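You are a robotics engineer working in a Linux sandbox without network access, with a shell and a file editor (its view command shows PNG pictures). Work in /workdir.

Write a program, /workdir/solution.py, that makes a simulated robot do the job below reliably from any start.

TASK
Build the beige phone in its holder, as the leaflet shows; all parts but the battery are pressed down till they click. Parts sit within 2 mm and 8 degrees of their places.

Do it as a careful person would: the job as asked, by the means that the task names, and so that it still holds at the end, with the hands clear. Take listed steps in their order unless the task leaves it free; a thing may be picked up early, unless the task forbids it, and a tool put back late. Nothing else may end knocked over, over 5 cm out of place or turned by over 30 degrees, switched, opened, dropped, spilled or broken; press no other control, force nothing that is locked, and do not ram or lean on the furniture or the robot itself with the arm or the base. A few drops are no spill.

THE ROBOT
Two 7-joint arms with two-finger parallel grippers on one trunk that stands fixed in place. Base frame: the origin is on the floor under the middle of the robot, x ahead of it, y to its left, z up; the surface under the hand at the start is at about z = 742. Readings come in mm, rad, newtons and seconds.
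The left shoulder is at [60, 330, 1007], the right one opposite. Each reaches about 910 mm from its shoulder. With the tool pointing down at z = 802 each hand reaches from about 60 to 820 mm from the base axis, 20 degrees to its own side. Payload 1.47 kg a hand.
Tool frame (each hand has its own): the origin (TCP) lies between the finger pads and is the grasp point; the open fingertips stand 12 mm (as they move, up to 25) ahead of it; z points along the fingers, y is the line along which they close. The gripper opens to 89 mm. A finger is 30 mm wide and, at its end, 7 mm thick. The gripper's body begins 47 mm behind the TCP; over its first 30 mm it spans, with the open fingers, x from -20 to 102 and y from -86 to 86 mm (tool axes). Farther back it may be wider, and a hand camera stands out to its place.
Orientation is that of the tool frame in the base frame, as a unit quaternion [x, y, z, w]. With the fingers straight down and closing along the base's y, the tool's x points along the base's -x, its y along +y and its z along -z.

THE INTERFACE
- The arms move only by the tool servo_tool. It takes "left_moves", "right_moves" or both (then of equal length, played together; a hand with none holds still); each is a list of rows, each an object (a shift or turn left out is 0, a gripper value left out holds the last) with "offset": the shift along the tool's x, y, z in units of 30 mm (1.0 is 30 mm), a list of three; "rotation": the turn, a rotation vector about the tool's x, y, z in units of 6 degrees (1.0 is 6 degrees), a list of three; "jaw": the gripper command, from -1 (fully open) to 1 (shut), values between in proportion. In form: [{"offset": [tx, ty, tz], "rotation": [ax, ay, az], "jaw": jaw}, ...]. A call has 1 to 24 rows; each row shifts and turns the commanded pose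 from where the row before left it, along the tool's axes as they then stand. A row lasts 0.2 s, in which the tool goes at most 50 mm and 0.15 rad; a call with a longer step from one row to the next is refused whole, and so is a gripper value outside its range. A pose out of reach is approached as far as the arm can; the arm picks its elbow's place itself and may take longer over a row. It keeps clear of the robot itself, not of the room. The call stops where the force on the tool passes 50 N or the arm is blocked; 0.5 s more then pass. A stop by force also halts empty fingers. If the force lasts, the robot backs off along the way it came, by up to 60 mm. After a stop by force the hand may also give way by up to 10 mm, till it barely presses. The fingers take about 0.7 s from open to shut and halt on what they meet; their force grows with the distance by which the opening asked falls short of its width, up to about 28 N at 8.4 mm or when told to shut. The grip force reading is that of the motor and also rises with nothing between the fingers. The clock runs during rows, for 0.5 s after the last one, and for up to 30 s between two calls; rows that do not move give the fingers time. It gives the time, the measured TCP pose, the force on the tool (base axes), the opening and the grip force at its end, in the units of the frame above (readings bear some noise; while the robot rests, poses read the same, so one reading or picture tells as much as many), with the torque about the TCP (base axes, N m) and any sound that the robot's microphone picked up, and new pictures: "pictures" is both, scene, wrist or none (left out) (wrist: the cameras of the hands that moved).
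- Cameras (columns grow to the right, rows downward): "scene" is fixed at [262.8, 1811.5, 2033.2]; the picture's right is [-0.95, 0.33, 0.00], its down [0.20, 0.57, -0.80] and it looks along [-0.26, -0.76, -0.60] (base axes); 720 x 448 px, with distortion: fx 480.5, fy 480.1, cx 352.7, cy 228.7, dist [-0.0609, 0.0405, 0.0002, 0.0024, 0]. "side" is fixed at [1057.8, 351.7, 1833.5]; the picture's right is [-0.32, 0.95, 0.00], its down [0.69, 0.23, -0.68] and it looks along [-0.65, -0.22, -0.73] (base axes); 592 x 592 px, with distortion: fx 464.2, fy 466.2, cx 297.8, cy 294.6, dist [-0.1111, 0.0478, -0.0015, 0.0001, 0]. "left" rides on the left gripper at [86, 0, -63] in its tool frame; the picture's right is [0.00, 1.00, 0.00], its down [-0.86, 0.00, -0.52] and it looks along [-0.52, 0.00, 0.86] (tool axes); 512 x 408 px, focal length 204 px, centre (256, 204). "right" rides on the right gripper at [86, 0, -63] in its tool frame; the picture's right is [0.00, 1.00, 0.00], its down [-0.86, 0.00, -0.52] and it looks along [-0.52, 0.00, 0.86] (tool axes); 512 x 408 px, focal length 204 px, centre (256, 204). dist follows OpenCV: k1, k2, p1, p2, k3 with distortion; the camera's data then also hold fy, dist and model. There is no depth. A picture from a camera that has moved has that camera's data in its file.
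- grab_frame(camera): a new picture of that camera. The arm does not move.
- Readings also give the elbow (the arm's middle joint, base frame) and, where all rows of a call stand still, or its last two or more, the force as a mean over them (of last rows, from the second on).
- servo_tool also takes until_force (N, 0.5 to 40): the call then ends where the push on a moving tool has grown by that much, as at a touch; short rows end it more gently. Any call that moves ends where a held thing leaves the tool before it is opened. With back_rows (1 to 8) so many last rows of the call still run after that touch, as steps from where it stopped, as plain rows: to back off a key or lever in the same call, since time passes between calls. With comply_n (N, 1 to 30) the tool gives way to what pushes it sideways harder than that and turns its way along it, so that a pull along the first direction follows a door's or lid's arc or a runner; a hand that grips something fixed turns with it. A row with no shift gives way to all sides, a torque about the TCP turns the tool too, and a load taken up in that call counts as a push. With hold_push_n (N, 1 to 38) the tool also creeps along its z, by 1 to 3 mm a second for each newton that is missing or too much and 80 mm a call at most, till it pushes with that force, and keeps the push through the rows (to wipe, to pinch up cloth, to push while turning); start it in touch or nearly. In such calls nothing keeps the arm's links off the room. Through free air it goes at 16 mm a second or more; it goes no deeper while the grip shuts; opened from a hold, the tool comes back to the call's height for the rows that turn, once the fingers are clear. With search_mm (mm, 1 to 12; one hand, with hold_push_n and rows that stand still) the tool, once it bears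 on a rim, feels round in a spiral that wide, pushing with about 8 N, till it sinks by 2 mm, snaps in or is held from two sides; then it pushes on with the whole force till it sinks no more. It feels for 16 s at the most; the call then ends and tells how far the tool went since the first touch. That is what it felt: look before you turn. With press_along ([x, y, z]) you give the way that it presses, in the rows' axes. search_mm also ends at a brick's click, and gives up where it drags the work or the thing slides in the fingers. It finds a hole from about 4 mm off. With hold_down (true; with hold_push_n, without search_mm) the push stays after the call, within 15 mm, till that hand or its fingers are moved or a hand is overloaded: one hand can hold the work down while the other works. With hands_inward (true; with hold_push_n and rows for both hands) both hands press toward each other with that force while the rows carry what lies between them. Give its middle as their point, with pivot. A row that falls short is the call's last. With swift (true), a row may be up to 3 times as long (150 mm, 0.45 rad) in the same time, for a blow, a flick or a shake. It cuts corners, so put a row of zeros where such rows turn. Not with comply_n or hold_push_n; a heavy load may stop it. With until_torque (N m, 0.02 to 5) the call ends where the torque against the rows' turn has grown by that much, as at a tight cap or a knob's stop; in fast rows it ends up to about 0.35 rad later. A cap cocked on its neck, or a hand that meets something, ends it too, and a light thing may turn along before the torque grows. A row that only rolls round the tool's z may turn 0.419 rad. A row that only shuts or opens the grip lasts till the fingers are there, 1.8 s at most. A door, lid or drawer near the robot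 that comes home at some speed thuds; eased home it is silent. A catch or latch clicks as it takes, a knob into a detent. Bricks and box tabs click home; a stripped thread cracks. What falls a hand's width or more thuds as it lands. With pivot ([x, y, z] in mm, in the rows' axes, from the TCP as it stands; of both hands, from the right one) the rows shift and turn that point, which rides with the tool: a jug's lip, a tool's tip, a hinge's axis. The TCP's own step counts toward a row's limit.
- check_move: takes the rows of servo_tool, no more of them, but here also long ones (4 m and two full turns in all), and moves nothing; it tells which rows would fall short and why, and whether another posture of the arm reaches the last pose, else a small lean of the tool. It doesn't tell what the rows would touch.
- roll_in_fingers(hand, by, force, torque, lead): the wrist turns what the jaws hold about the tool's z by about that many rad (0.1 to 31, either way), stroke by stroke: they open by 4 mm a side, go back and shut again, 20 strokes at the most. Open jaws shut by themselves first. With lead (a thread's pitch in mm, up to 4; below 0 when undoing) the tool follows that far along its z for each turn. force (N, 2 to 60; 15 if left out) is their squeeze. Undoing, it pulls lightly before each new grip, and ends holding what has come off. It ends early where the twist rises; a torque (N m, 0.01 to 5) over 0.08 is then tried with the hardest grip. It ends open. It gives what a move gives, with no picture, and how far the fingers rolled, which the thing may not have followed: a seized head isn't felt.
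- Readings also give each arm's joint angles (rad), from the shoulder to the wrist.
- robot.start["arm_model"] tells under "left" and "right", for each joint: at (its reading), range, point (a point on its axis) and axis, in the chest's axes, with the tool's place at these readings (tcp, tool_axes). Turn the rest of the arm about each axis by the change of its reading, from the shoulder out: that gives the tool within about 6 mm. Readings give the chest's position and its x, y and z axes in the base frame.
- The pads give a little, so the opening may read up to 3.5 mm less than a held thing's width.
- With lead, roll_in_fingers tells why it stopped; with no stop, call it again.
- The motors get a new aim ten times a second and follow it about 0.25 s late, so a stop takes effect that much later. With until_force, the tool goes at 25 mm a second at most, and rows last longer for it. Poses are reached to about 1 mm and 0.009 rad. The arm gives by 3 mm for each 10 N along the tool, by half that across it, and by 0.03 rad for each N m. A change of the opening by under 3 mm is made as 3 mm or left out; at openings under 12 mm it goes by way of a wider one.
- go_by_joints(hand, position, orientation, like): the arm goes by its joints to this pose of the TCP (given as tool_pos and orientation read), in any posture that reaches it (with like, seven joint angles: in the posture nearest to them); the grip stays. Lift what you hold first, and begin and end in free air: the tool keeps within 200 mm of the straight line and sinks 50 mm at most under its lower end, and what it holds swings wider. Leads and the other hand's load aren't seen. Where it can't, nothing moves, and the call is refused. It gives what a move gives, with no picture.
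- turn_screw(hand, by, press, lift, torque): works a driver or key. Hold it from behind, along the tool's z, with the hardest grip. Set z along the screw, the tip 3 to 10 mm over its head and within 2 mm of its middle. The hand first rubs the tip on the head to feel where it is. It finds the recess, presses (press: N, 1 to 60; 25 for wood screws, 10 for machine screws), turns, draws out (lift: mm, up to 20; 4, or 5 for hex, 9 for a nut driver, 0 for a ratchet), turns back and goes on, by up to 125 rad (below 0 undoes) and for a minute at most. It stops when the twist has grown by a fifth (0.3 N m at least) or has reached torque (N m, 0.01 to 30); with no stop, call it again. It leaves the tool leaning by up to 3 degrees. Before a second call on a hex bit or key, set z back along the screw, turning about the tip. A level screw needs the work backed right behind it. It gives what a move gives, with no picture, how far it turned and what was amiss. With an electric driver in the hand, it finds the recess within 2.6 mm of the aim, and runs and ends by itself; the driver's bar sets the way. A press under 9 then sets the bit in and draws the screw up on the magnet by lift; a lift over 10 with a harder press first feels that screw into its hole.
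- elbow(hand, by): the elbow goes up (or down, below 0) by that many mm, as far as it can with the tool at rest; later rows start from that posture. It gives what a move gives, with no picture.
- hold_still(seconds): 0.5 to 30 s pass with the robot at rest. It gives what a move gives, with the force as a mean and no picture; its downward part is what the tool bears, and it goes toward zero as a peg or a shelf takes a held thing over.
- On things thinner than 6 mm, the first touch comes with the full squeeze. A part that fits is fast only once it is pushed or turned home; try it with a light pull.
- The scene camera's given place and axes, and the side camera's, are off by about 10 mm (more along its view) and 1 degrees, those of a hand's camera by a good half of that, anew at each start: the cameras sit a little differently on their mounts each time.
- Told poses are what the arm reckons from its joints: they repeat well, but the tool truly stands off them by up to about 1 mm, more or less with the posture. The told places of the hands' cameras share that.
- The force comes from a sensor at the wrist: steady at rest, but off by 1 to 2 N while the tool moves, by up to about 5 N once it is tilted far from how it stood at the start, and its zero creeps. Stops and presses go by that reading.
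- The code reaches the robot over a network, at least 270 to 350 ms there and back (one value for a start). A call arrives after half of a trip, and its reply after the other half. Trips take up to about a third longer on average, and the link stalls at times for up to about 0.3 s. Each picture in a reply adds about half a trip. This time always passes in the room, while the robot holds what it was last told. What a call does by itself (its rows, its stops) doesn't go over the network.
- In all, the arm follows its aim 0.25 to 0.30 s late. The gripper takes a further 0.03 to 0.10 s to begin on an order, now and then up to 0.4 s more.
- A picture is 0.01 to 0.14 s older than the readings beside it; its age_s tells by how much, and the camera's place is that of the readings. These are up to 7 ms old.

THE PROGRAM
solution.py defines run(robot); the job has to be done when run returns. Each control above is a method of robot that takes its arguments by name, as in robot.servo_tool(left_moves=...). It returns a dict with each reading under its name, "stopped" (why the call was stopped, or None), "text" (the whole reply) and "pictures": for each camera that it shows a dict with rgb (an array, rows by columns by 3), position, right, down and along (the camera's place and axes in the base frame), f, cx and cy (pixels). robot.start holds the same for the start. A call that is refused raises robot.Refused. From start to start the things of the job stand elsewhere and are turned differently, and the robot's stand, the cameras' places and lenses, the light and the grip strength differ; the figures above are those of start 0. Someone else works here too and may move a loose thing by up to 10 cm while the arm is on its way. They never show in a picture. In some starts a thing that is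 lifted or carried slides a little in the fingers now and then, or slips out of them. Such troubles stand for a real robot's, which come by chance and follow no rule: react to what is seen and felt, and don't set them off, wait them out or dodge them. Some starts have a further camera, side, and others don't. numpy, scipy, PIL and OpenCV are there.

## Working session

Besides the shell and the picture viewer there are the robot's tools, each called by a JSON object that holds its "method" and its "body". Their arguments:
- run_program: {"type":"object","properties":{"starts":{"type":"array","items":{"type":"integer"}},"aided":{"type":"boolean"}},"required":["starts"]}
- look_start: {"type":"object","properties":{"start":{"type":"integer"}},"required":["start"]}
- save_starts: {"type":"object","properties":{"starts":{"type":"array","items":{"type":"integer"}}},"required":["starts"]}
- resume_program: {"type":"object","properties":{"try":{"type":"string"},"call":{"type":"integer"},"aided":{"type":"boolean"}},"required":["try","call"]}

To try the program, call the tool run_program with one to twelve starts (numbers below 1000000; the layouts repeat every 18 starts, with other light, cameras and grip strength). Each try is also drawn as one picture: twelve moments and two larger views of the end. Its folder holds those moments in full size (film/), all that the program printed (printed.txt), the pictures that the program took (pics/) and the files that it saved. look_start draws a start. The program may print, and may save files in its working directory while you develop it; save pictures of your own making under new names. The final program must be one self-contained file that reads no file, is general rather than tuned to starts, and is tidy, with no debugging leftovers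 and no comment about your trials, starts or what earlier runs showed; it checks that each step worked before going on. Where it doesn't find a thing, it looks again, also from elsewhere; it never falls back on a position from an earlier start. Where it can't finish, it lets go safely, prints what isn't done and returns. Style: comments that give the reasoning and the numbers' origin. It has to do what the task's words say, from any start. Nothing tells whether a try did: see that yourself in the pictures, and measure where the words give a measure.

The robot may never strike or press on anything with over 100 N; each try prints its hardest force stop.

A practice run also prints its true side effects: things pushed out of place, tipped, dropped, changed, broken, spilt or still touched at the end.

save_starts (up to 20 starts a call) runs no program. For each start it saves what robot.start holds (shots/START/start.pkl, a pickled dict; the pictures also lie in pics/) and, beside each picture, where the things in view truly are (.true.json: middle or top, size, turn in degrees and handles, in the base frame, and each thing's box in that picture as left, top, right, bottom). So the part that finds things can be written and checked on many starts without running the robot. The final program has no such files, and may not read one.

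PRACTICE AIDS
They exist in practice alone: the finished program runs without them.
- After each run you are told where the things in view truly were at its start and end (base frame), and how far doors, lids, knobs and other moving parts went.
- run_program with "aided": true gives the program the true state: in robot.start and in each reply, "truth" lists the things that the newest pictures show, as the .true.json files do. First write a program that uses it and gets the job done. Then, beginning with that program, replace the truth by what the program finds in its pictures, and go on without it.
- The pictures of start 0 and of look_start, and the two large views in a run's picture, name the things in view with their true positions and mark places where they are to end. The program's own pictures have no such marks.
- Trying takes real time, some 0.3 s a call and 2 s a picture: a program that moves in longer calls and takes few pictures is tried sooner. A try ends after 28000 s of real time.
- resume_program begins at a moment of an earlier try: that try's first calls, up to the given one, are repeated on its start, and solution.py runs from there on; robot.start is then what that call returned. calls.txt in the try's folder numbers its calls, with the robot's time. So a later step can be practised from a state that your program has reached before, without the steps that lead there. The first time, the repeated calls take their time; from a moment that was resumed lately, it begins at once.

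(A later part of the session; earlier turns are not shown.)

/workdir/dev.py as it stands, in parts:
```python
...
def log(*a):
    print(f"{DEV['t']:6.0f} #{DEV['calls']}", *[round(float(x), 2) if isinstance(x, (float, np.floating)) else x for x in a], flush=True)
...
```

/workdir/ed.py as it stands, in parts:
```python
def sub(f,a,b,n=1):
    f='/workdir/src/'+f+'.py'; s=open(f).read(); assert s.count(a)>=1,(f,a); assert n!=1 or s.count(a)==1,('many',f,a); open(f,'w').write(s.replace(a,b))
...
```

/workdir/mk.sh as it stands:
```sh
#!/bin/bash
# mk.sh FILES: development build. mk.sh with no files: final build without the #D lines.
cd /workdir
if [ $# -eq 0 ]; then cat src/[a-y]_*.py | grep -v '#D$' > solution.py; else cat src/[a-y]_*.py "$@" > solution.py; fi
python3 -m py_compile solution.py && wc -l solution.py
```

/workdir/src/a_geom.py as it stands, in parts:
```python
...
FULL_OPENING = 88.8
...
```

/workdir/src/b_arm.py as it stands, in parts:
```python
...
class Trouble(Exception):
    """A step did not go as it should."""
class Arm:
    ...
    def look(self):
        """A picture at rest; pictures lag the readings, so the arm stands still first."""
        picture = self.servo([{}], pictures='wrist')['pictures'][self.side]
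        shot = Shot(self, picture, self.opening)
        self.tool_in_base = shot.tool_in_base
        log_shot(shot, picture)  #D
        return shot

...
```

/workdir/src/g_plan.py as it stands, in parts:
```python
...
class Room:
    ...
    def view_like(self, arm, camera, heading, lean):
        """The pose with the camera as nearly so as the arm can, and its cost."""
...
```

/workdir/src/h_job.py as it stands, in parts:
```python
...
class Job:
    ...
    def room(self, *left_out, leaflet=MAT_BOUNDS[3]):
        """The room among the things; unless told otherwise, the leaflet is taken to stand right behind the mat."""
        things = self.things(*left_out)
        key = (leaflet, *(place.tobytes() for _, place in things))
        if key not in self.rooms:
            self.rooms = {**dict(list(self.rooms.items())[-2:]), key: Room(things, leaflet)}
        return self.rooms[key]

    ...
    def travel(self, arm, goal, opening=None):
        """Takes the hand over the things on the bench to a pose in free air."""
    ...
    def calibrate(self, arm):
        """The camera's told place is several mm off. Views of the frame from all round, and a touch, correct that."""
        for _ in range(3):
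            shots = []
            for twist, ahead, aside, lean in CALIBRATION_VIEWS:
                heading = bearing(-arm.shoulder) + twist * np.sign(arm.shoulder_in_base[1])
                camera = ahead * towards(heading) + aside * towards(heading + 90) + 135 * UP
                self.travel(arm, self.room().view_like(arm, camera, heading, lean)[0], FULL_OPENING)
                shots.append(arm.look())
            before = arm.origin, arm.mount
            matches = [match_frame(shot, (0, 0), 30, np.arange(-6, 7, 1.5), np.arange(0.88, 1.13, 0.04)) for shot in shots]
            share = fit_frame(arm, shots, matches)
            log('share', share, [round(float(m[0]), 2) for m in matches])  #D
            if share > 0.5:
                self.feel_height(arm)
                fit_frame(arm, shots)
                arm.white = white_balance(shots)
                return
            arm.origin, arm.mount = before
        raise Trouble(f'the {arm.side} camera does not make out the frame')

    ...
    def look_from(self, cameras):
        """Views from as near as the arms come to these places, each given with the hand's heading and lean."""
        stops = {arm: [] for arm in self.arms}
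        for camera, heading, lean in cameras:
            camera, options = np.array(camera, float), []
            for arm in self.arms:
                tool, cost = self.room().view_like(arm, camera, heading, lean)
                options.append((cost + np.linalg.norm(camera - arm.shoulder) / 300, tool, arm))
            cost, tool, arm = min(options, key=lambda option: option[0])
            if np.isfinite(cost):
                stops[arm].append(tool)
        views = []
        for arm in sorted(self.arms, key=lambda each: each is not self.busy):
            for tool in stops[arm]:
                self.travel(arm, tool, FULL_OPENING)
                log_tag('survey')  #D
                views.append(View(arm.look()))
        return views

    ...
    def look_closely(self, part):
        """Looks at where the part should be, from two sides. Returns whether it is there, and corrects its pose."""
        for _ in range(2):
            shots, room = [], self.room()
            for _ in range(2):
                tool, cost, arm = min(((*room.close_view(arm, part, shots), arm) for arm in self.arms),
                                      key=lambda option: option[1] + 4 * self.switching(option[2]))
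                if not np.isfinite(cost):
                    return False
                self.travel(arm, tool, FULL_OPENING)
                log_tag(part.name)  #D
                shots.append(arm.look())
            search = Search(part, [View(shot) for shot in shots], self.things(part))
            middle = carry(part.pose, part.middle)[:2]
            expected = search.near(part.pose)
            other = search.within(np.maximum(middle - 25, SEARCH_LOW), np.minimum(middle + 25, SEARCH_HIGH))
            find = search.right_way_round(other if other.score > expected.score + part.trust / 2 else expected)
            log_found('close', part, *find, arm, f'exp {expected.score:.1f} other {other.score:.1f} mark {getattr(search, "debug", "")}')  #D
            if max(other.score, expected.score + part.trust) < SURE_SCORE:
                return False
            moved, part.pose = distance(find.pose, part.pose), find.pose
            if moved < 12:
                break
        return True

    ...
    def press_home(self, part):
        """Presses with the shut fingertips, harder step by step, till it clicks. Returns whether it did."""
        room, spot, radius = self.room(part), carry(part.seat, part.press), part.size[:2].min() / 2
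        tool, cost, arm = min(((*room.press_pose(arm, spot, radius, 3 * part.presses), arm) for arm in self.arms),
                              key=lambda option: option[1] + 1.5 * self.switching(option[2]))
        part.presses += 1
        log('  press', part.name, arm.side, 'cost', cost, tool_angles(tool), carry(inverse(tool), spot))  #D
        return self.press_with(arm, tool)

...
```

```bash
cd /workdir; cat src/e_vision.py src/f_search.py
```

```text
# ---------------------------------------------------------------------------------------------
# Finding parts. A guess at a part's pose scores by how much better the part's paints explain the
# pixels that it covers than what is known to lie behind it, and by the contrast along its edges.
# ---------------------------------------------------------------------------------------------
RANDOM = np.random.default_rng(0)
ODD_COLOUR = -4.0   # log-likelihood of a colour that fits nothing: 1 pixel in 5, spread over all colours
FAINT_EDGE = 0.1    # squared slope of the faintest edge that matters (black on black); the grain's is 0.02
SHEEN = 5.25        # the lightness of a grey of 180, which the holder's sheen reaches
EDGE_WORTH = 6.0    # a millimetre of sharp edge counts as this much log-likelihood times mm2


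def tints(rgb):
    """Lightness, red against green, and green against blue. The 10 keeps the grain of dark pixels in bounds."""
    mix = np.array([[1 / 3, 1 / 3, 1 / 3], [1, -1, 0], [0, 1, -1]], np.float32)
    return np.log(np.asarray(rgb, np.float32) + 10) @ mix.T


PAINT_TINTS = tints([paint[:3] for paint in PAINTS.values()])
PAINT_SPREADS = np.array([paint[3:] for paint in PAINTS.values()], np.float32)
PAINT_PEAKS = -np.log(PAINT_SPREADS.prod(1)) - 2.6


def paint_fit(colours, paints):
    """Log-likelihood of the colours under these paints; Student's t, since blur and shadow stray far."""
    misses = (colours - PAINT_TINTS.take(paints, 0)) / PAINT_SPREADS.take(paints, 0)
    squares = np.einsum('...i,...i', misses, misses)
    return np.maximum(PAINT_PEAKS[paints] - 4.5 * np.log1p(squares / 6), ODD_COLOUR)


def spread_over(count):
    """Evenly scattered points in the unit square (the R2 sequence)."""
    return (0.5 + np.arange(count)[:, None] * np.array([0.7548777, 0.5698403])) % 1


SIGHT_LINES = np.array([np.sqrt(1 - (2 * v - 1) ** 2) * towards(137.508 * i) + (2 * v - 1) * UP
                        for i, v in enumerate((np.arange(300) + 0.5) / 300)], np.float32)


class Sketch:
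    """About `count` points on the faces of some prisms, points on their edges, and from where each shows."""

    def __init__(self, prisms, count):
        self.prisms = prisms
        size = np.ptp(np.concatenate([prism.corners for prism in prisms]), axis=0)
        spacing = np.sqrt((size[0] * size[1] + size[2] * (size[0] + size[1])) / count)
        faces = [face for prism in prisms for face in self.face_points(prism, spacing)]
        self.points, self.normals, self.areas, self.paints = map(np.array, zip(*faces))
        self.shown = self.showing(self.points + 0.02 * self.normals)
        used = self.shown.any(0)
        self.points, self.normals, self.areas = (values[used].astype(np.float32)
                                                 for values in (self.points, self.normals, self.areas))
        self.paints, self.shown = self.paints[used], self.shown[:, used]
        edges = [edge for prism in prisms for edge in self.edge_points(prism, 1.5 * spacing)]
        self.edges, self.runs, outside = (np.array(values, np.float32) for values in zip(*edges))
        self.edges_shown = self.showing(outside)
        corners = np.concatenate([prism.corners[::1 + len(prism.outline) // 8] for prism in prisms if prism.top - prism.foot > 0.3])
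        self.hull = np.r_[corners, self.points[self.normals[:, 2] < 0][::2]].astype(np.float32)

    @staticmethod
    def face_points(prism, spacing):
        low, size = prism.outline.min(0), np.ptp(prism.outline, axis=0)
        spots = low + size * spread_over(max(6, int(size.prod() / spacing ** 2)))
        area = size.prod() / len(spots)
        for spot in spots[(spots @ prism.normals[2:, :2].T <= prism.offsets[2:]).all(1)]:
            yield (*spot, prism.top), UP, area, prism.paints[0]
            yield (*spot, prism.foot), -UP, area, prism.paints[1]
        height = prism.top - prism.foot
        for i, (start, end) in enumerate(zip(prism.outline, np.roll(prism.outline, -1, 0)) if height > 0.5 else ()):
            area = np.linalg.norm(end - start) * height
            spots = spread_over(int(np.ceil(area / spacing ** 2 / 1.5)))
            for along, up in spots:
                yield ((*(start + along * (end - start)), prism.foot + up * height), prism.normals[2 + i],
                       area / len(spots), prism.paints[2 + i])

    @staticmethod
    def edge_points(prism, spacing):
        foot, top = prism.corners.reshape(2, -1, 3)
        lines = list(zip(top, np.roll(top, -1, 0)))
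        if prism.top - prism.foot > 1.5:
            lines += list(zip(foot, np.roll(foot, -1, 0))) + (list(zip(foot, top)) if len(top) == 4 else [])
        for start, end in lines:
            count = int(np.ceil(np.linalg.norm(end - start) / spacing))
            for along in (np.arange(count) + 0.5) / count:
                point = start + along * (end - start)
                yield point, (end - start) / count, point + 0.01 * np.sign(point - prism.corners.mean(0))

    def showing(self, points):
        starts, rays = np.tile(points, (len(SIGHT_LINES), 1)), np.repeat(SIGHT_LINES, len(points), 0)
        return np.all([np.isinf(prism.cast(starts, rays)[0]) for prism in self.prisms], 0).reshape(-1, len(points))


class View:
    """A shot with its colours evened out and its edges drawn, ready to judge guesses."""

    def __init__(self, shot):
        self.shot, self.camera = shot, shot.camera
        rgb = shot.rgb * shot.arm.white
        paint, depth = draw(shot, [(BENCH, np.eye(4)), (hand_shape(shot.opening), shot.tool)])
        self.bare = paint, depth + 1.2  # the frame is drawn without its pockets, and what sits in them has to show
        self.colours = tints(rgb * (125 / self.light(rgb))[..., None])
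        # The edge map is the colours' structure tensor at twice the size, each edge scaled to a peak near 1.
        fine = cv2.resize(cv2.GaussianBlur(np.sqrt(rgb + 10), (0, 0), 0.6), None, fx=2, fy=2,
                          interpolation=cv2.INTER_CUBIC)
        across, down = (cv2.Sobel(fine, cv2.CV_32F, *order, scale=0.25) for order in ((1, 0), (0, 1)))
        tensor = np.dstack([np.einsum('...i,...i', a, b) for a, b in ((across, across), (across, down), (down, down))])
        peak = cv2.dilate(tensor[..., 0] + tensor[..., 2], np.ones((5, 5)))
        self.edges = tensor * (0.5 / (peak + FAINT_EDGE) + 0.5 / (peak + 2))[..., None]
        # The holder's black plate shines in any grey, so grey and black parts on it show by their edges alone.
        holder = np.isin(paint, [PAINT_NAMES.index(name) for name in ('holder', 'holder_side', 'black_side')])
        holder = cv2.resize(cv2.dilate(holder.astype(np.float32), np.ones((3, 3))), rgb.shape[1::-1])
        self.murk = holder * (self.colours[..., 0] < SHEEN) * (np.abs(self.colours[..., 1:]).max(-1) < 0.25)
        self.behind = self.depth = self.plain = None

    def light(self, rgb):
        """The mat's green near each pixel, which tells how brightly that part of the picture is lit."""
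        small = cv2.resize(rgb, self.bare[0].shape[::-1], interpolation=cv2.INTER_AREA)
        mat = ((self.bare[0] == PAINT_NAMES.index('mat')) & is_mat_blue(small)).astype(np.float32)
        green = np.log(small[..., 1] + 1) * mat
        mean = (green.sum() + np.log(125)) / (mat.sum() + 1)
        near = (cv2.GaussianBlur(green, (0, 0), 12) + 0.02 * mean) / (cv2.GaussianBlur(mat, (0, 0), 12) + 0.02)
        return cv2.resize(np.exp(near).astype(np.float32), rgb.shape[1::-1])

    def expect(self, things):
        """Sets what is known to lie on the bench, as (prisms, pose) pairs."""
        paint, depth = draw(self.shot, things, self.bare)
        size, near = self.colours.shape[1::-1], np.ones((3, 3), np.uint8)
        # The drawing may be a pixel or two off, so the neighbouring paints may explain a pixel too.
        fit = np.max([paint_fit(self.colours, cv2.resize(paints, size, interpolation=cv2.INTER_NEAREST))
                      for paints in (paint, cv2.erode(paint, near), cv2.dilate(paint, near))], 0)
        self.behind = np.dstack([self.colours, fit])
        # Nothing is known of the room beyond the table, so it counts as hidden.
        self.depth = cv2.resize(depth * (depth < 1000), size, interpolation=cv2.INTER_NEAREST)
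        self.plain = cv2.resize((cv2.erode(paint, near) == cv2.dilate(paint, near)).astype(np.float32), size)

    def project(self, places, points):
        """For each pose and point its pixel, its depth, and whether nothing known hides it."""
        local = places[:, :3, :3] @ points.T + places[:, :3, 3:]
        depth = np.maximum(local[:, 2], 1)
        pixels = np.stack([local[:, i] * self.shot.focal / depth + self.shot.centre[i] for i in (0, 1)], -1)
        return pixels, depth, depth < sample(self.depth, pixels, cv2.INTER_NEAREST) + 1.0

    def score(self, sketch, poses):
        """For each pose, what its faces' colours and its edges say for it, in log-likelihood times mm2."""
        places = (inverse(self.camera) @ poses).astype(np.float32)
        eyes = -np.einsum('hji,hj->hi', places[:, :3, :3], places[:, :3, 3])
        lines = (eyes @ SIGHT_LINES.T).argmax(1)
        shown = sketch.shown[lines]
        used = shown.any(0)
        points, normals = sketch.points[used], sketch.normals[used]
        pixels, depth, free = self.project(places, points)
        facing = (eyes @ normals.T - (points * normals).sum(1)) / np.linalg.norm(eyes, axis=1)[:, None]
        areas = np.maximum(facing, 0) * sketch.areas[used] * (shown[:, used] & free)
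        seen = sample(self.behind, pixels)
        own = paint_fit(seen[..., :3], as_lit(sketch.paints[used], poses[:, 2, :3] @ normals.T))
        colour = areas * (own - seen[..., 3]) * (1 - sample(self.murk, pixels))
        pixels, depth, free = self.project(places, sketch.edges)
        runs = places[:, :3, :3] @ sketch.runs.T
        across, down = ((runs[:, i] - runs[:, 2] * (pixels[..., i] - self.shot.centre[i]) / self.shot.focal)
                        * (sketch.edges_shown[lines] & free) for i in (0, 1))
        tensor = sample(self.edges, 2 * pixels + 0.5)
        lengths = np.hypot(across, down)
        contrast = tensor[..., 0] * down ** 2 - 2 * tensor[..., 1] * across * down + tensor[..., 2] * across ** 2
        news = 0.3 + 0.7 * sample(self.plain, pixels)  # an edge where a known thing has one says little
        by_chance = 0.2 - 0.12 * sample(self.murk, pixels)  # the contrast that an edge in the wrong place has
        return colour.sum(1) + EDGE_WORTH * (news * (contrast / (lengths + 1e-6) - by_chance * lengths)).sum(1)


def is_mat_blue(rgb):
    red, green, blue = np.moveaxis(rgb.astype(np.float32), -1, 0)
    return (red < 0.55 * green) & (green > 0.68 * blue) & (blue > 0.9 * green) & (blue > 45)


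SEARCH_LOW, SEARCH_HIGH = np.array([-288, -235]), np.array([285, 200])  # the mat and a few cm round it
SURE_SCORE = 1.5  # parts score 4 to 8 on the mat, and about 2 on the frame or the holder; bare ground scores under 1


class Search:
    """Looks for one part in some views, given what else lies on the bench."""
    LEVEL = np.array([1, 1, 0.3, 0, 0, 1])  # which of x, y, z and the turns about them a climb may change
    FREE = np.ones(6)
    FLOOR = Heights([(GROUND + [block(0, 0, 58, 146, 20, RIM, 'frame')], np.eye(4))]).grown(-1)  # without the overhang
    LEANS = Rotation.from_rotvec([towards(way) * tilt for way in range(0, 360, 30) for tilt in (15, 30, 45)],
                                 degrees=True).as_matrix()

    def __init__(self, part, views, things):
        self.part, self.views = part, views
        self.heights = Heights(things, BARE_BENCH).grown(1)
        self.coarse = max(1.5, part.size[:2].min() / 8)
        for view in views:
            view.expect(things)

    def settled(self, poses, sketch):
        """The poses raised out of the bench, or lowered till they lie on something."""
        least, most = (-heights.gaps(poses, sketch.hull) for heights in (self.FLOOR, self.heights))
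        return shifted(poses, np.clip(0, least - 0.3, most + 0.3)[:, None] * UP)

    def shares(self, poses, count):
        """How much each view counts for each pose: the `count` nearest that have it in sight."""
        middles = poses[:, :3, :3] @ self.part.middle + poses[:, :3, 3]
        ring = self.part.size[:2].mean() / 2 * towards(np.arange(0, 360, 72)) + 3 * UP
        shares = []
        for view in self.views:
            in_sight = view.project(inverse(view.camera) @ poses_of(np.eye(3), middles), ring)[2].mean(1)
            line = view.camera[:3, 3] - middles
            shares.append(in_sight ** 3 * 1e4 * line[:, 2] / np.linalg.norm(line, axis=1) ** 3)
        shares = np.array(shares)
        shares *= shares >= np.sort(shares, 0)[-min(count, len(shares))]
        return shares / (shares.sum(0) + 0.01)

    def scores(self, poses, shares, sketch):
        """The scores for each mm2 of the part's outline, so that they mean much the same for all parts."""
        total = np.zeros(len(poses))
        for view, share in zip(self.views, shares):
            for chunk in np.array_split(np.flatnonzero(share > 0), 1 + np.count_nonzero(share) // 2000):
                if len(chunk):
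                    total[chunk] += share[chunk] * view.score(sketch, poses[chunk])
        return total / self.part.area

    def climb(self, poses, sketch, freedom, first, last, rounds, tries=16):
        """Improves each pose by random steps that shrink from `first` to `last` mm. The best comes first."""
        poses = self.settled(np.array(poses), sketch)
        shares = self.shares(poses, 3)
        scores, index = self.scores(poses, shares, sketch), np.arange(len(poses))
        levers = np.r_[1, 1, 1, 2 / np.array([self.part.size[1], self.part.size[0], self.part.size[:2].max()])]
        for step in np.geomspace(first, last, rounds):
            count = len(poses) * tries
            steps = RANDOM.normal(size=(count, 6)) * step * freedom * levers * (RANDOM.random((count, 6)) < 0.6)
            tried = np.repeat(poses, tries, 0)
            tilts = Rotation.from_rotvec(steps[:, 3:] * (1, 1, 0)).as_matrix()
            turned = Rotation.from_rotvec(steps[:, 3:] * UP).as_matrix() @ tried[:, :3, :3] @ tilts
            tried[:, :3, 3] += steps[:, :3] + (tried[:, :3, :3] - turned) @ self.part.middle
            tried[:, :3, :3] = turned
            tried = self.settled(tried, sketch)
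            gained = self.scores(tried, np.repeat(shares, tries, 1), sketch).reshape(-1, tries)
            better = gained.max(1) > scores
            poses[better] = tried[index * tries + gained.argmax(1)][better]
            scores = np.maximum(scores, gained.max(1))
        order = np.argsort(-scores)
        return poses[order], scores[order]

    def spots(self, low, high, ruled_out):
        """The points between these bounds round which the views show most of the part's paints, unexplained."""
        step, width = 2.0, self.part.size[:2].min()
        grid = np.concatenate(np.meshgrid(*map(np.arange, low, high, (step, step)), [0.0]), -1)
        grid[..., 2] = self.heights.at(grid) + 3
        gains, weights = np.zeros((2, *grid.shape[:2]), np.float32)
        for view in self.views:
            pixels, _, free = view.project(inverse(view.camera)[None], grid.reshape(-1, 3))
            weight = free.reshape(gains.shape) * (150 / np.linalg.norm(grid - view.camera[:3, 3], axis=-1)) ** 6
            used = weight > 0.03
            pixels = pixels[0, used.ravel()]
            seen = sample(view.behind, pixels)
            own = np.max([paint_fit(seen[:, :3], paint) for paint in self.part.paints], 0)
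            edge = sample(view.edges, 2 * pixels + 0.5)[:, ::2].sum(1) * sample(view.plain, pixels)
            murk = sample(view.murk, pixels)
            gains[used] += weight[used] * (np.maximum(own - seen[:, 3], 0) * (1 - murk) + 8 * edge * ((own > 0) | (murk > 0)))
            weights[used] += weight[used]
        gains /= weights + 0.01
        # Taking off the wider surroundings, and sharpening the peaks, keeps large things from crowding the part out.
        patch = cv2.GaussianBlur(gains, (0, 0), width / step / 4) - 0.7 * cv2.GaussianBlur(gains, (0, 0), width / step)
        patch = 2 * patch - cv2.dilate(patch, np.ones((int(width / step) | 1,) * 2))
        for place in ruled_out:
            patch[np.linalg.norm(grid[..., :2] - place[:2, 3], axis=-1) < 20] = 0
        stride = max(1, round(width / step / 5))
        patch, grid = patch[::stride, ::stride].ravel(), grid[::stride, ::stride].reshape(-1, 3)
        best = np.argsort(-patch)[:300]
        return grid[best[patch[best] > 0.2]]

    def guesses(self, spots, turns):
        return poses_of(turns, spots[:, None] - turns @ self.part.middle)

    def best_apart(self, poses, scores, count):
        """The best poses that differ from each other."""
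        kept, least = [], self.part.size[:2].min() / 3
        for candidate in poses[np.argsort(-scores)[:40 * count]]:
            if len(kept) < count and all(self.part.apart(candidate, other) > least for other in kept):
                kept.append(candidate)
        return np.array(kept)

    def polish(self, level, leaning):
        """The best of these level and these leaning poses, fitted finely, and its score."""
        part = self.part
        leaning = self.climb(leaning, part.fine, self.FREE, 1.0, 0.15, 16, 24)[0][0]
        # The free climb often ends level too, and nearer to the truth.
        level, level_scores = self.climb([*level, part.laid_flat(leaning)], part.finest, self.LEVEL, 0.5, 0.1, 10)
        leaning, leaning_scores = self.climb([leaning], part.finest, self.FREE, 0.5, 0.1, 14, 24)
        if leaning_scores[0] > level_scores[0] + 2 * part.size[:2].sum() / part.area:  # by chance it gains less
            return Find(leaning[0], leaning_scores[0])
        return Find(level[0], level_scores[0])

    def near(self, place):
        """The best fit close to this pose."""
        part = self.part
        level = self.climb([part.laid_flat(place)] * 3, part.fine, self.LEVEL, 1.2, 0.15, 12)[0]
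        return self.polish(level[:1], [place, level[0]])

    def within(self, low, high, ruled_out=()):
        """The best fit between these bounds, lying in any way."""
        part, spots = self.part, self.spots(low, high, ruled_out)
        if not len(spots):
            return NOT_FOUND
        poses = self.settled(self.guesses(spots, part.lies), part.rough)
        poses = self.best_apart(poses, self.scores(poses, self.shares(poses, 2), part.rough), 24)
        poses = self.best_apart(*self.climb(poses, part.rough, self.LEVEL, self.coarse, 0.7, 8), 6)
        level = self.climb(poses, part.fine, self.LEVEL, 0.8, 0.15, 10)[0]
        # A part may also lean on something, any way round.
        poses = np.concatenate([self.guesses(carry(each, [part.middle]), self.LEANS @ each[:3, :3]) for each in level[:4]])
        poses = np.r_[level[:2], self.climb(poses, part.rough, self.LEVEL, self.coarse, 1.0, 2, 8)[0][:14]]
        return self.polish(level[:2], self.climb(poses, part.rough, self.FREE, self.coarse, 0.6, 10)[0][:4])

    def anywhere(self, ruled_out=()):
        """The best fit on the bench. Behind the mat the leaflet's pictures look like parts, so that comes last."""
        find = self.within(SEARCH_LOW, (SEARCH_HIGH[0], MAT_BOUNDS[3]), ruled_out)
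        if find.score < 2 * SURE_SCORE:
            behind = self.within((SEARCH_LOW[0], MAT_BOUNDS[3]), SEARCH_HIGH, ruled_out)
            find = max(find, behind._replace(score=behind.score / 2), key=lambda each: each.score)
        return find

    def mark_contrast(self, place):
        """By how much the part's mark differs in lightness from the ring round it, in the view that shows it best."""
        x, y, radius = self.part.mark[:3]
        ring = towards(np.arange(0, 360, 20))
        points = (x, y, self.part.size[2]) + radius * np.concatenate([share * ring for share in (0.3, 0.6, 1.3, 1.55)])
        contrasts = [0.0]
        for view in self.views:
            camera = inverse(place) @ view.camera
            pixels, _, free = view.project(inverse(camera)[None], points)
            if camera[2, 3] > 0.5 * np.linalg.norm(camera[:3, 3]) and free.all():
                inner, outer = sample(view.colours, pixels)[..., 0].reshape(2, -1)
                contrasts.append(abs(inner.mean() - np.median(outer)))
        return max(contrasts)

    def right_way_round(self, find):
        """Parts look much alike turned round or over, and a climb does not get from the one way to the other."""
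        part = self.part

        def best_turned(place, axis, *angles):
            twins = place @ pose(None, part.middle) @ poses_of(turn(axis, angles), np.zeros(3)) @ pose(None, -part.middle)
            poses, scores = self.climb(twins, part.finest, self.LEVEL, 0.8, 0.1, 14)
            return Find(poses[0], scores[0])

        if abs(find.pose[2, 2]) < 0.7:
            return find
        if part.period == 360:
            find = best_turned(find.pose, 'z', 0, 90, 180, 270)
        if part.mark:
            twin = best_turned(find.pose, part.mark.axis, 180)
            # No mark in sight speaks for the side that would not show one.
            own, other = (self.mark_contrast(each.pose) if each.pose[2, 2] > 0 else part.mark.least for each in (find, twin))
            self.debug = [round(float(own), 2), round(float(other), 2)]  #D
            if other > own and other >= part.mark.least:
                return twin
        return find
```

```bash
cd /workdir; cat src/f_zframe.py; cat fake.py rnd.py dl.py ed.py
```

```text
# ---------------------------------------------------------------------------------------------
# Finding the phone's frame, and calibrating a hand's camera on the edges of its pockets
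# ---------------------------------------------------------------------------------------------
POCKET_PLAY = 0.6  # a pocket is this much wider than its part
POCKETS = [(9, 46, 44, 31), (1.5, -63, 24, 18), (14.5, 69.5, 16, 8), (-5.5, 69.5, 8, 8), (-24, 65, 14, 14),
           (-24, 44.5, 11, 11), (-17, -65, 7, 14), (-27.5, -59.5, 9, 9), (23.2, -61.5, 14, 17), (-0.5, -11, 58, 76)]


def clear_of_hand(shot):
    """1 for the pixels that the hand does not hide, else 0."""
    depth = draw(shot, [(hand_shape(shot.opening), shot.tool)])[1]
    return cv2.resize((depth > 1000).astype(np.uint8), shot.rgb.shape[1::-1], interpolation=cv2.INTER_NEAREST)


def find_mat(shots):
    """The middle of the largest blue patch at table height in front of the robot, or None."""
    grid = level_grid((600, 0), 600, 5.0, 0.0)
    blue = np.zeros(grid.shape[:2], np.uint8)
    for shot in shots:
        blue |= sample(is_mat_blue(shot.rgb).astype(np.uint8), shot.pixels(grid))
    count, labels, stats, _ = cv2.connectedComponentsWithStats(blue)
    if count < 2 or stats[1:, cv2.CC_STAT_AREA].max() < 800:  # an eighth of the mat
        return None
    patch = grid[labels == 1 + stats[1:, cv2.CC_STAT_AREA].argmax()]
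    return cv2.minAreaRect(patch[:, :2].astype(np.float32))[0]


def match_frame(shot, near, half, turns, scales):
    """Slides a drawing of the frame over the shot, seen from above. Returns the best score, pose and scale."""
    grid = level_grid(near, half + 110, 1.0, RIM)
    # The least of the three colours is high on the grey frame, and low on the black holder and the blue mat.
    view = sample(shot.rgb.min(2).astype(np.float32) * clear_of_hand(shot), shot.pixels(grid))
    drawing = np.zeros((441, 441), np.float32)  # two pixels a millimetre
    for (x, y, width, length), shade in [((0, 0, 71, 154), 1.0)] + [(pocket, 0.6) for pocket in POCKETS]:
        drawing[round(220 + 2 * y - length):round(221 + 2 * y + length),
                round(220 + 2 * x - width):round(221 + 2 * x + width)] = shade
    drawing = cv2.GaussianBlur(drawing, (0, 0), 1.5)

    def detail(image):
        return image - 0.8 * cv2.GaussianBlur(image, (0, 0), 6)

    grain = np.indices(view.shape).sum(0) % 2  # keeps the correlation defined where nothing is in view
    view, best = detail(view + grain.astype(np.float32)), (-1.0, None, 1.0)
    for angle, scale in zip(*combinations(turns, scales)):
        warp = cv2.getRotationMatrix2D((220, 220), -float(angle), scale / 2)
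        warp[:, 2] -= 110
        scores = cv2.matchTemplate(view, detail(cv2.warpAffine(drawing, warp, (221, 221))), cv2.TM_CCOEFF_NORMED)
        row, column = np.unravel_index(scores.argmax(), scores.shape)
        if scores[row, column] > best[0]:
            best = (scores[row, column], pose(turn('z', angle), grid[row + 110, column + 110] * (1, 1, 0)), scale)
    return best


def pocket_edges():
    """Points on the pockets' upper edges, and at each the direction to the brighter rim."""
    points, normals = [], []
    for pocket in np.array(POCKETS):
        middle, half = pocket[:2], (pocket[2:] + POCKET_PLAY) / 2
        for normal in np.array([(1, 0), (-1, 0), (0, 1), (0, -1)]):
            along = normal[::-1]
            length = abs(along @ half) - 1.5
            for offset in np.linspace(-length, length, int(length) + 1):
                points.append([*(middle + normal * half + along * offset), RIM])
                normals.append([*normal, 0])
    return np.array(points), np.array(normals, float)


def find_edges(shot, points, normals, reach):
    """Looks across each edge, `reach` mm either way, for the steepest rise in brightness.

    Returns which edges were in view, which were found, and their pixels."""
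    step, span = 0.1, 8
    offsets = np.arange(-reach - step * span / 2, reach + step * span / 2 + 0.01, step)
    pixels = shot.pixels(points[:, None] + normals[:, None] * offsets[:, None])
    grey = cv2.cvtColor(shot.rgb, cv2.COLOR_RGB2GRAY).astype(np.float32)
    profile = np.log(np.maximum(sample(grey, pixels, cv2.INTER_CUBIC), 0) + 10)
    rise = profile[:, span:] - profile[:, :-span]
    best = rise.argmax(1)
    in_view = sample(cv2.erode(clear_of_hand(shot), np.ones((9, 9), np.uint8)), pixels).min(1) > 0
    found = in_view & (rise.max(1) > 0.05) & (best > 0) & (best < rise.shape[1] - 1)
    return in_view, found, pixels[np.arange(len(points)), best + span // 2]


def fit_frame(arm, shots, matches=None):
    """Fits the arm's camera mount and origin to the pockets' edges. Returns the share that agree to 0.5 mm.

    The origin keeps its height: it cannot be told from the camera's, and is set by touch. `matches` give a first guess."""
    points, normals = pocket_edges()
    first_origin, first_mount = arm.origin, arm.mount

    def apply(values):
        arm.mount = first_mount @ pose(turn('xyz', *values[3:6]), values[:3])
        arm.origin = first_origin @ pose(turn('z', values[8]), (*values[6:8], 0))

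    def misses():
        return np.concatenate([((shot.on_level(pixels[found], RIM) - points[found]) * normals[found]).sum(1)
                               for shot, (_, found, pixels) in zip(shots, edges)])

    def residuals(values):
        apply(values)
        # Weak pulls toward the first guess settle what these shots leave open.
        return np.r_[misses(), values[:3] / 10, values[3:6]]

    values = np.zeros(9)
    if matches:
        every = np.ones(len(points), bool)
        edges = [(every, every, shot.pixels(carry(frame, points * (scale, scale, 1))))
                 for shot, (_, frame, scale) in zip(shots, matches)]
    else:
        edges = [find_edges(shot, points, normals, 1.0) for shot in shots]
    for reach in (2.5, 1.5, 1.0, 1.0) if matches else (1.0, 1.0):
        values = least_squares(residuals, values, loss='soft_l1', f_scale=reach / 5).x
        apply(values)
        edges = [find_edges(shot, points, normals, reach) for shot in shots]
    log('cal', arm.side, values, np.median(np.abs(misses())))  #D
    return (np.abs(misses()) < 0.5).sum() / max(sum(in_view.sum() for in_view, _, _ in edges), 100)


def white_balance(shots):
    """The factors for red, green and blue that make the frame grey."""
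    colours = np.concatenate([
        shot.rgb[::2, ::2][draw(shot, [(BENCH, np.eye(4)), (hand_shape(shot.opening), shot.tool)])[0]
                           == PAINT_NAMES.index('frame')] for shot in shots]).astype(np.float32)
    return np.median(colours[:, 1:2] / np.maximum(colours, 1), 0)


"""Offline check of the planner: parts at the poses found in run 009, no pictures."""
import pickle,sys,time,glob
exec(compile(open('/workdir/solution.py').read(),'solution.py','exec'))
cv2.setNumThreads(1)
class R:
    class Refused(Exception): pass
def bare(s):
    R.start=pickle.load(open(f'shots/{s}/start.pkl','rb')); job=Job(R); log_job(job)
    ph=pickle.load(open('v/phones.pkl','rb'))[s]
    for a in job.arms: a.origin=shifted(ph,-25*UP)
    return job
def setup(s):
    job=bare(s)
    cl={**{n:(P,) for n,P in pickle.load(open(f'v/known{s}.pkl','rb')).items()},**pickle.load(open(f'v/close{s}.pkl','rb'))}
    for p in job.parts: p.pose=cl[p.name][0]
    if s==4: p=job.parts[2]; p.pose=pose(turn('z',-46),(-48.5,-147.2,0))
    if s==7: job.parts[2].pose=pose(turn('z',12),(38.9,39.5,8))
    return job
def drop(job,p,P):
    """crude rest pose: lowest centre over small tilts"""
    H=Heights(job.things(p),BARE_BENCH); c=carry(P,p.middle); pts=p.fine.hull
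    def seat(Rs):
        Q=poses_of(Rs,c-Rs@p.middle); return shifted(Q,-H.gaps(Q,pts)[:,None]*UP)
    best=seat(np.array([P[:3,:3],p.laid_flat(P)[:3,:3]])); best=best[(best[:,:3,:3]@p.middle+best[:,:3,3])[:,2].argmin()]
    for st in np.geomspace(.12,.01,14):
        Q=np.r_[best[None],seat(Rotation.from_rotvec(RANDOM.normal(size=(24,3))*st*(1,1,0)).as_matrix()@best[:3,:3])]
        h=(Q[:,:3,:3]@p.middle+Q[:,:3,3])[:,2]; h[0]-=.01; best=Q[h.argmin()]
    return best
def play(job,quiet=False):
    out=[]
    def do(p,m):
        if not quiet: log_move(p,m)
        if not m.to_place:
            G=m.goal
            if m.width is None and not p.small and tilt_of(G)>60: G=pose(turn('z',bearing(G[:3,1])-90),G[:3,3])
            p.pose=drop(job,p,p.laid_flat(G) if m.width else G); p.detours+=1
        hist.append(('P' if m.to_place else 'M' if m.width else 'S')+f'{m.cost:.0f}'+('' if p is part else f'({p.name})'))
    job.look_closely=lambda p:True; job.carry_out=do
    for part in job.parts:
        p=part; t0=time.time(); hist=[]; P0=p.pose
        for k in range(9):
            m=job.plan(p)
            if m.cost>12+3*p.detours and job.make_room(p): continue
            if m.arm is None: hist.append('NONE'); break
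            do(p,m)
            if m.to_place: break
        else: hist.append('LOOP')
        if len(hist)>1 or not m.to_place or m.cost>5: out.append(f"{p.name} {P0[:3,3].round()} y{bearing(P0[:3,0]):.0f} t{tilt_of(P0):.0f}: {' '.join(hist)} [{time.time()-t0:.0f}s]")
        p.pose,p.fitted=p.seat,True
    return out
if __name__=='__main__':
  log0=log; log=lambda *a:None
  for s in map(int,sys.argv[1:]):
    print('---',s,*play(setup(s),True),sep='\n  ',flush=True)
from fake import *
import fake
fake.log=lambda *a:None
rng=np.random.default_rng(int(sys.argv[1]))
for it in range(int(sys.argv[2])):
    s=int(rng.integers(18)); job=bare(s)
    for p in sorted(job.parts,key=lambda p:-p.area):
        while True:
            c=np.array([rng.uniform(-250,235),rng.uniform(-195,150),0]); Rr=turn('z',rng.uniform(0,360))
            if p.small and rng.random()<.2: Rr=Rr@[turn('x',180),turn('x',90),turn('y',90)][rng.integers(3)]
            P=pose(Rr,c-Rr@p.middle*(1,1,0)); h=carry(P,p.fine.hull)
            if ((np.abs(h[:,0])<37)&(np.abs(h[:,1])<79)).any() or h[:,1].min()<-222 or h[:,0].max()>270 or h[:,0].min()<-290 or h[:,1].max()>175: continue
            if min(np.linalg.norm((c-a.shoulder)[:2]) for a in job.arms)>845: continue
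            H=Heights([(q.prisms,shifted(q.pose,50*UP)) for q in job.parts if q.pose is not None])
            if (H.at(h)>30).mean()>.1*(rng.random()<.3): continue
            P=drop(job,p,P)
            if p.small or tilt_of(P)<40: break
        p.pose=P
    print('--- it',it,'layout',s,*[o for o in play(job,True) if 'NONE' in o or 'LOOP' in o or 'S' in o or '(' in o or len(o.split(': ')[1].split())>4],sep='\n ',flush=True)
"""Loads the dev log of a run: shots with the job's state."""
from fake import *
class A: pass
def load(run):
    L,cal=pickle.load(open(f'runs/{run}/log.pkl','rb')); arms={}
    for h,(o,m,w) in cal.items(): a=arms[h]=A(); a.origin,a.mount,a.white,a.side=o,m,w,h
    S=[]
    for l in L:
        p=dict(l['pic']); p['rgb']=cv2.imdecode(p['rgb'],1); sh=Shot(arms[l['side']],p,l['opening']); sh.__dict__.update({k:l.get(k) for k in('tag','truth','t','call','poses','fitted','guess','joints')}); S.append(sh)
    return S
PARTS={p.name:p for p in leaflet()}
def true_pose(sh,n):
    t=sh.truth[n]; P=inverse(sh.arm.origin)@pose(turn('z',t['yaw']),t['centre']); P[2,3]-=PARTS[n].size[2]/2; return P
def crop(sh,c,things=(),half=22,px=240,gam=.7):
    import copy
    c=np.array(c,float); p=sh.pixels(c); r=half*204/max(carry(inverse(sh.camera),c)[2],1); h=px/2; k=h/r
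    M=np.array([[k,0,h-k*p[0]],[0,k,h-k*p[1]]]); b=copy.copy(sh)
    b.rgb=np.clip(255*(cv2.warpAffine(sh.rgb,M,(px,px),flags=cv2.INTER_CUBIC)/255.)**gam,0,255).astype(np.uint8); b.focal=sh.focal*k; b.centre=sh.centre*k+M[:,2]
    if not things: return b.rgb
    pt,dp=draw(b,things,None,1); e=(pt!=np.roll(pt,1,0))|(pt!=np.roll(pt,1,1)); im=b.rgb.copy(); im[e]=(255,0,255); return im
def sheet(ims,cols=4,name='v/a.png'):
    ims=list(ims)
    while len(ims)%cols: ims.append(ims[0]*0)
    cv2.imwrite(name,np.vstack([np.hstack(ims[i:i+cols]) for i in range(0,len(ims),cols)])[...,::-1])
def sub(f,a,b,n=1):
    f='/workdir/src/'+f+'.py'; s=open(f).read(); assert s.count(a)>=1,(f,a); assert n!=1 or s.count(a)==1,('many',f,a); open(f,'w').write(s.replace(a,b))
def between(f,a,b,new):
    """replaces from the start of a up to the start of b (or the end if b is None)"""
    f='/workdir/src/'+f+'.py'; s=open(f).read(); assert s.count(a)==1,(f,a,s.count(a)); i=s.index(a); j=len(s) if b is None else s.index(b,i+1); open(f,'w').write(s[:i]+new+s[j:])
```

```bash
cd /workdir; python3 - <<'E'
from ed import *
sub('h_job',"""                self.travel(arm, self.room().view_like(arm, camera, heading, lean)[0], FULL_OPENING)
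                shots.append(arm.look())
""","""                tool, cost = self.room().view_like(arm, camera, heading, lean)
                if np.isfinite(cost):
                    self.travel(arm, tool, FULL_OPENING)
                shots.append(arm.look())
""")
sub('h_job',"""        part.presses += 1
        log('  press'""","""        if not np.isfinite(cost):
            raise Trouble(f'there is no way to press the {part.name}')
        part.presses += 1
        log('  press'""")
E
./mk.sh dev.py
```

```text
1987 solution.py
```

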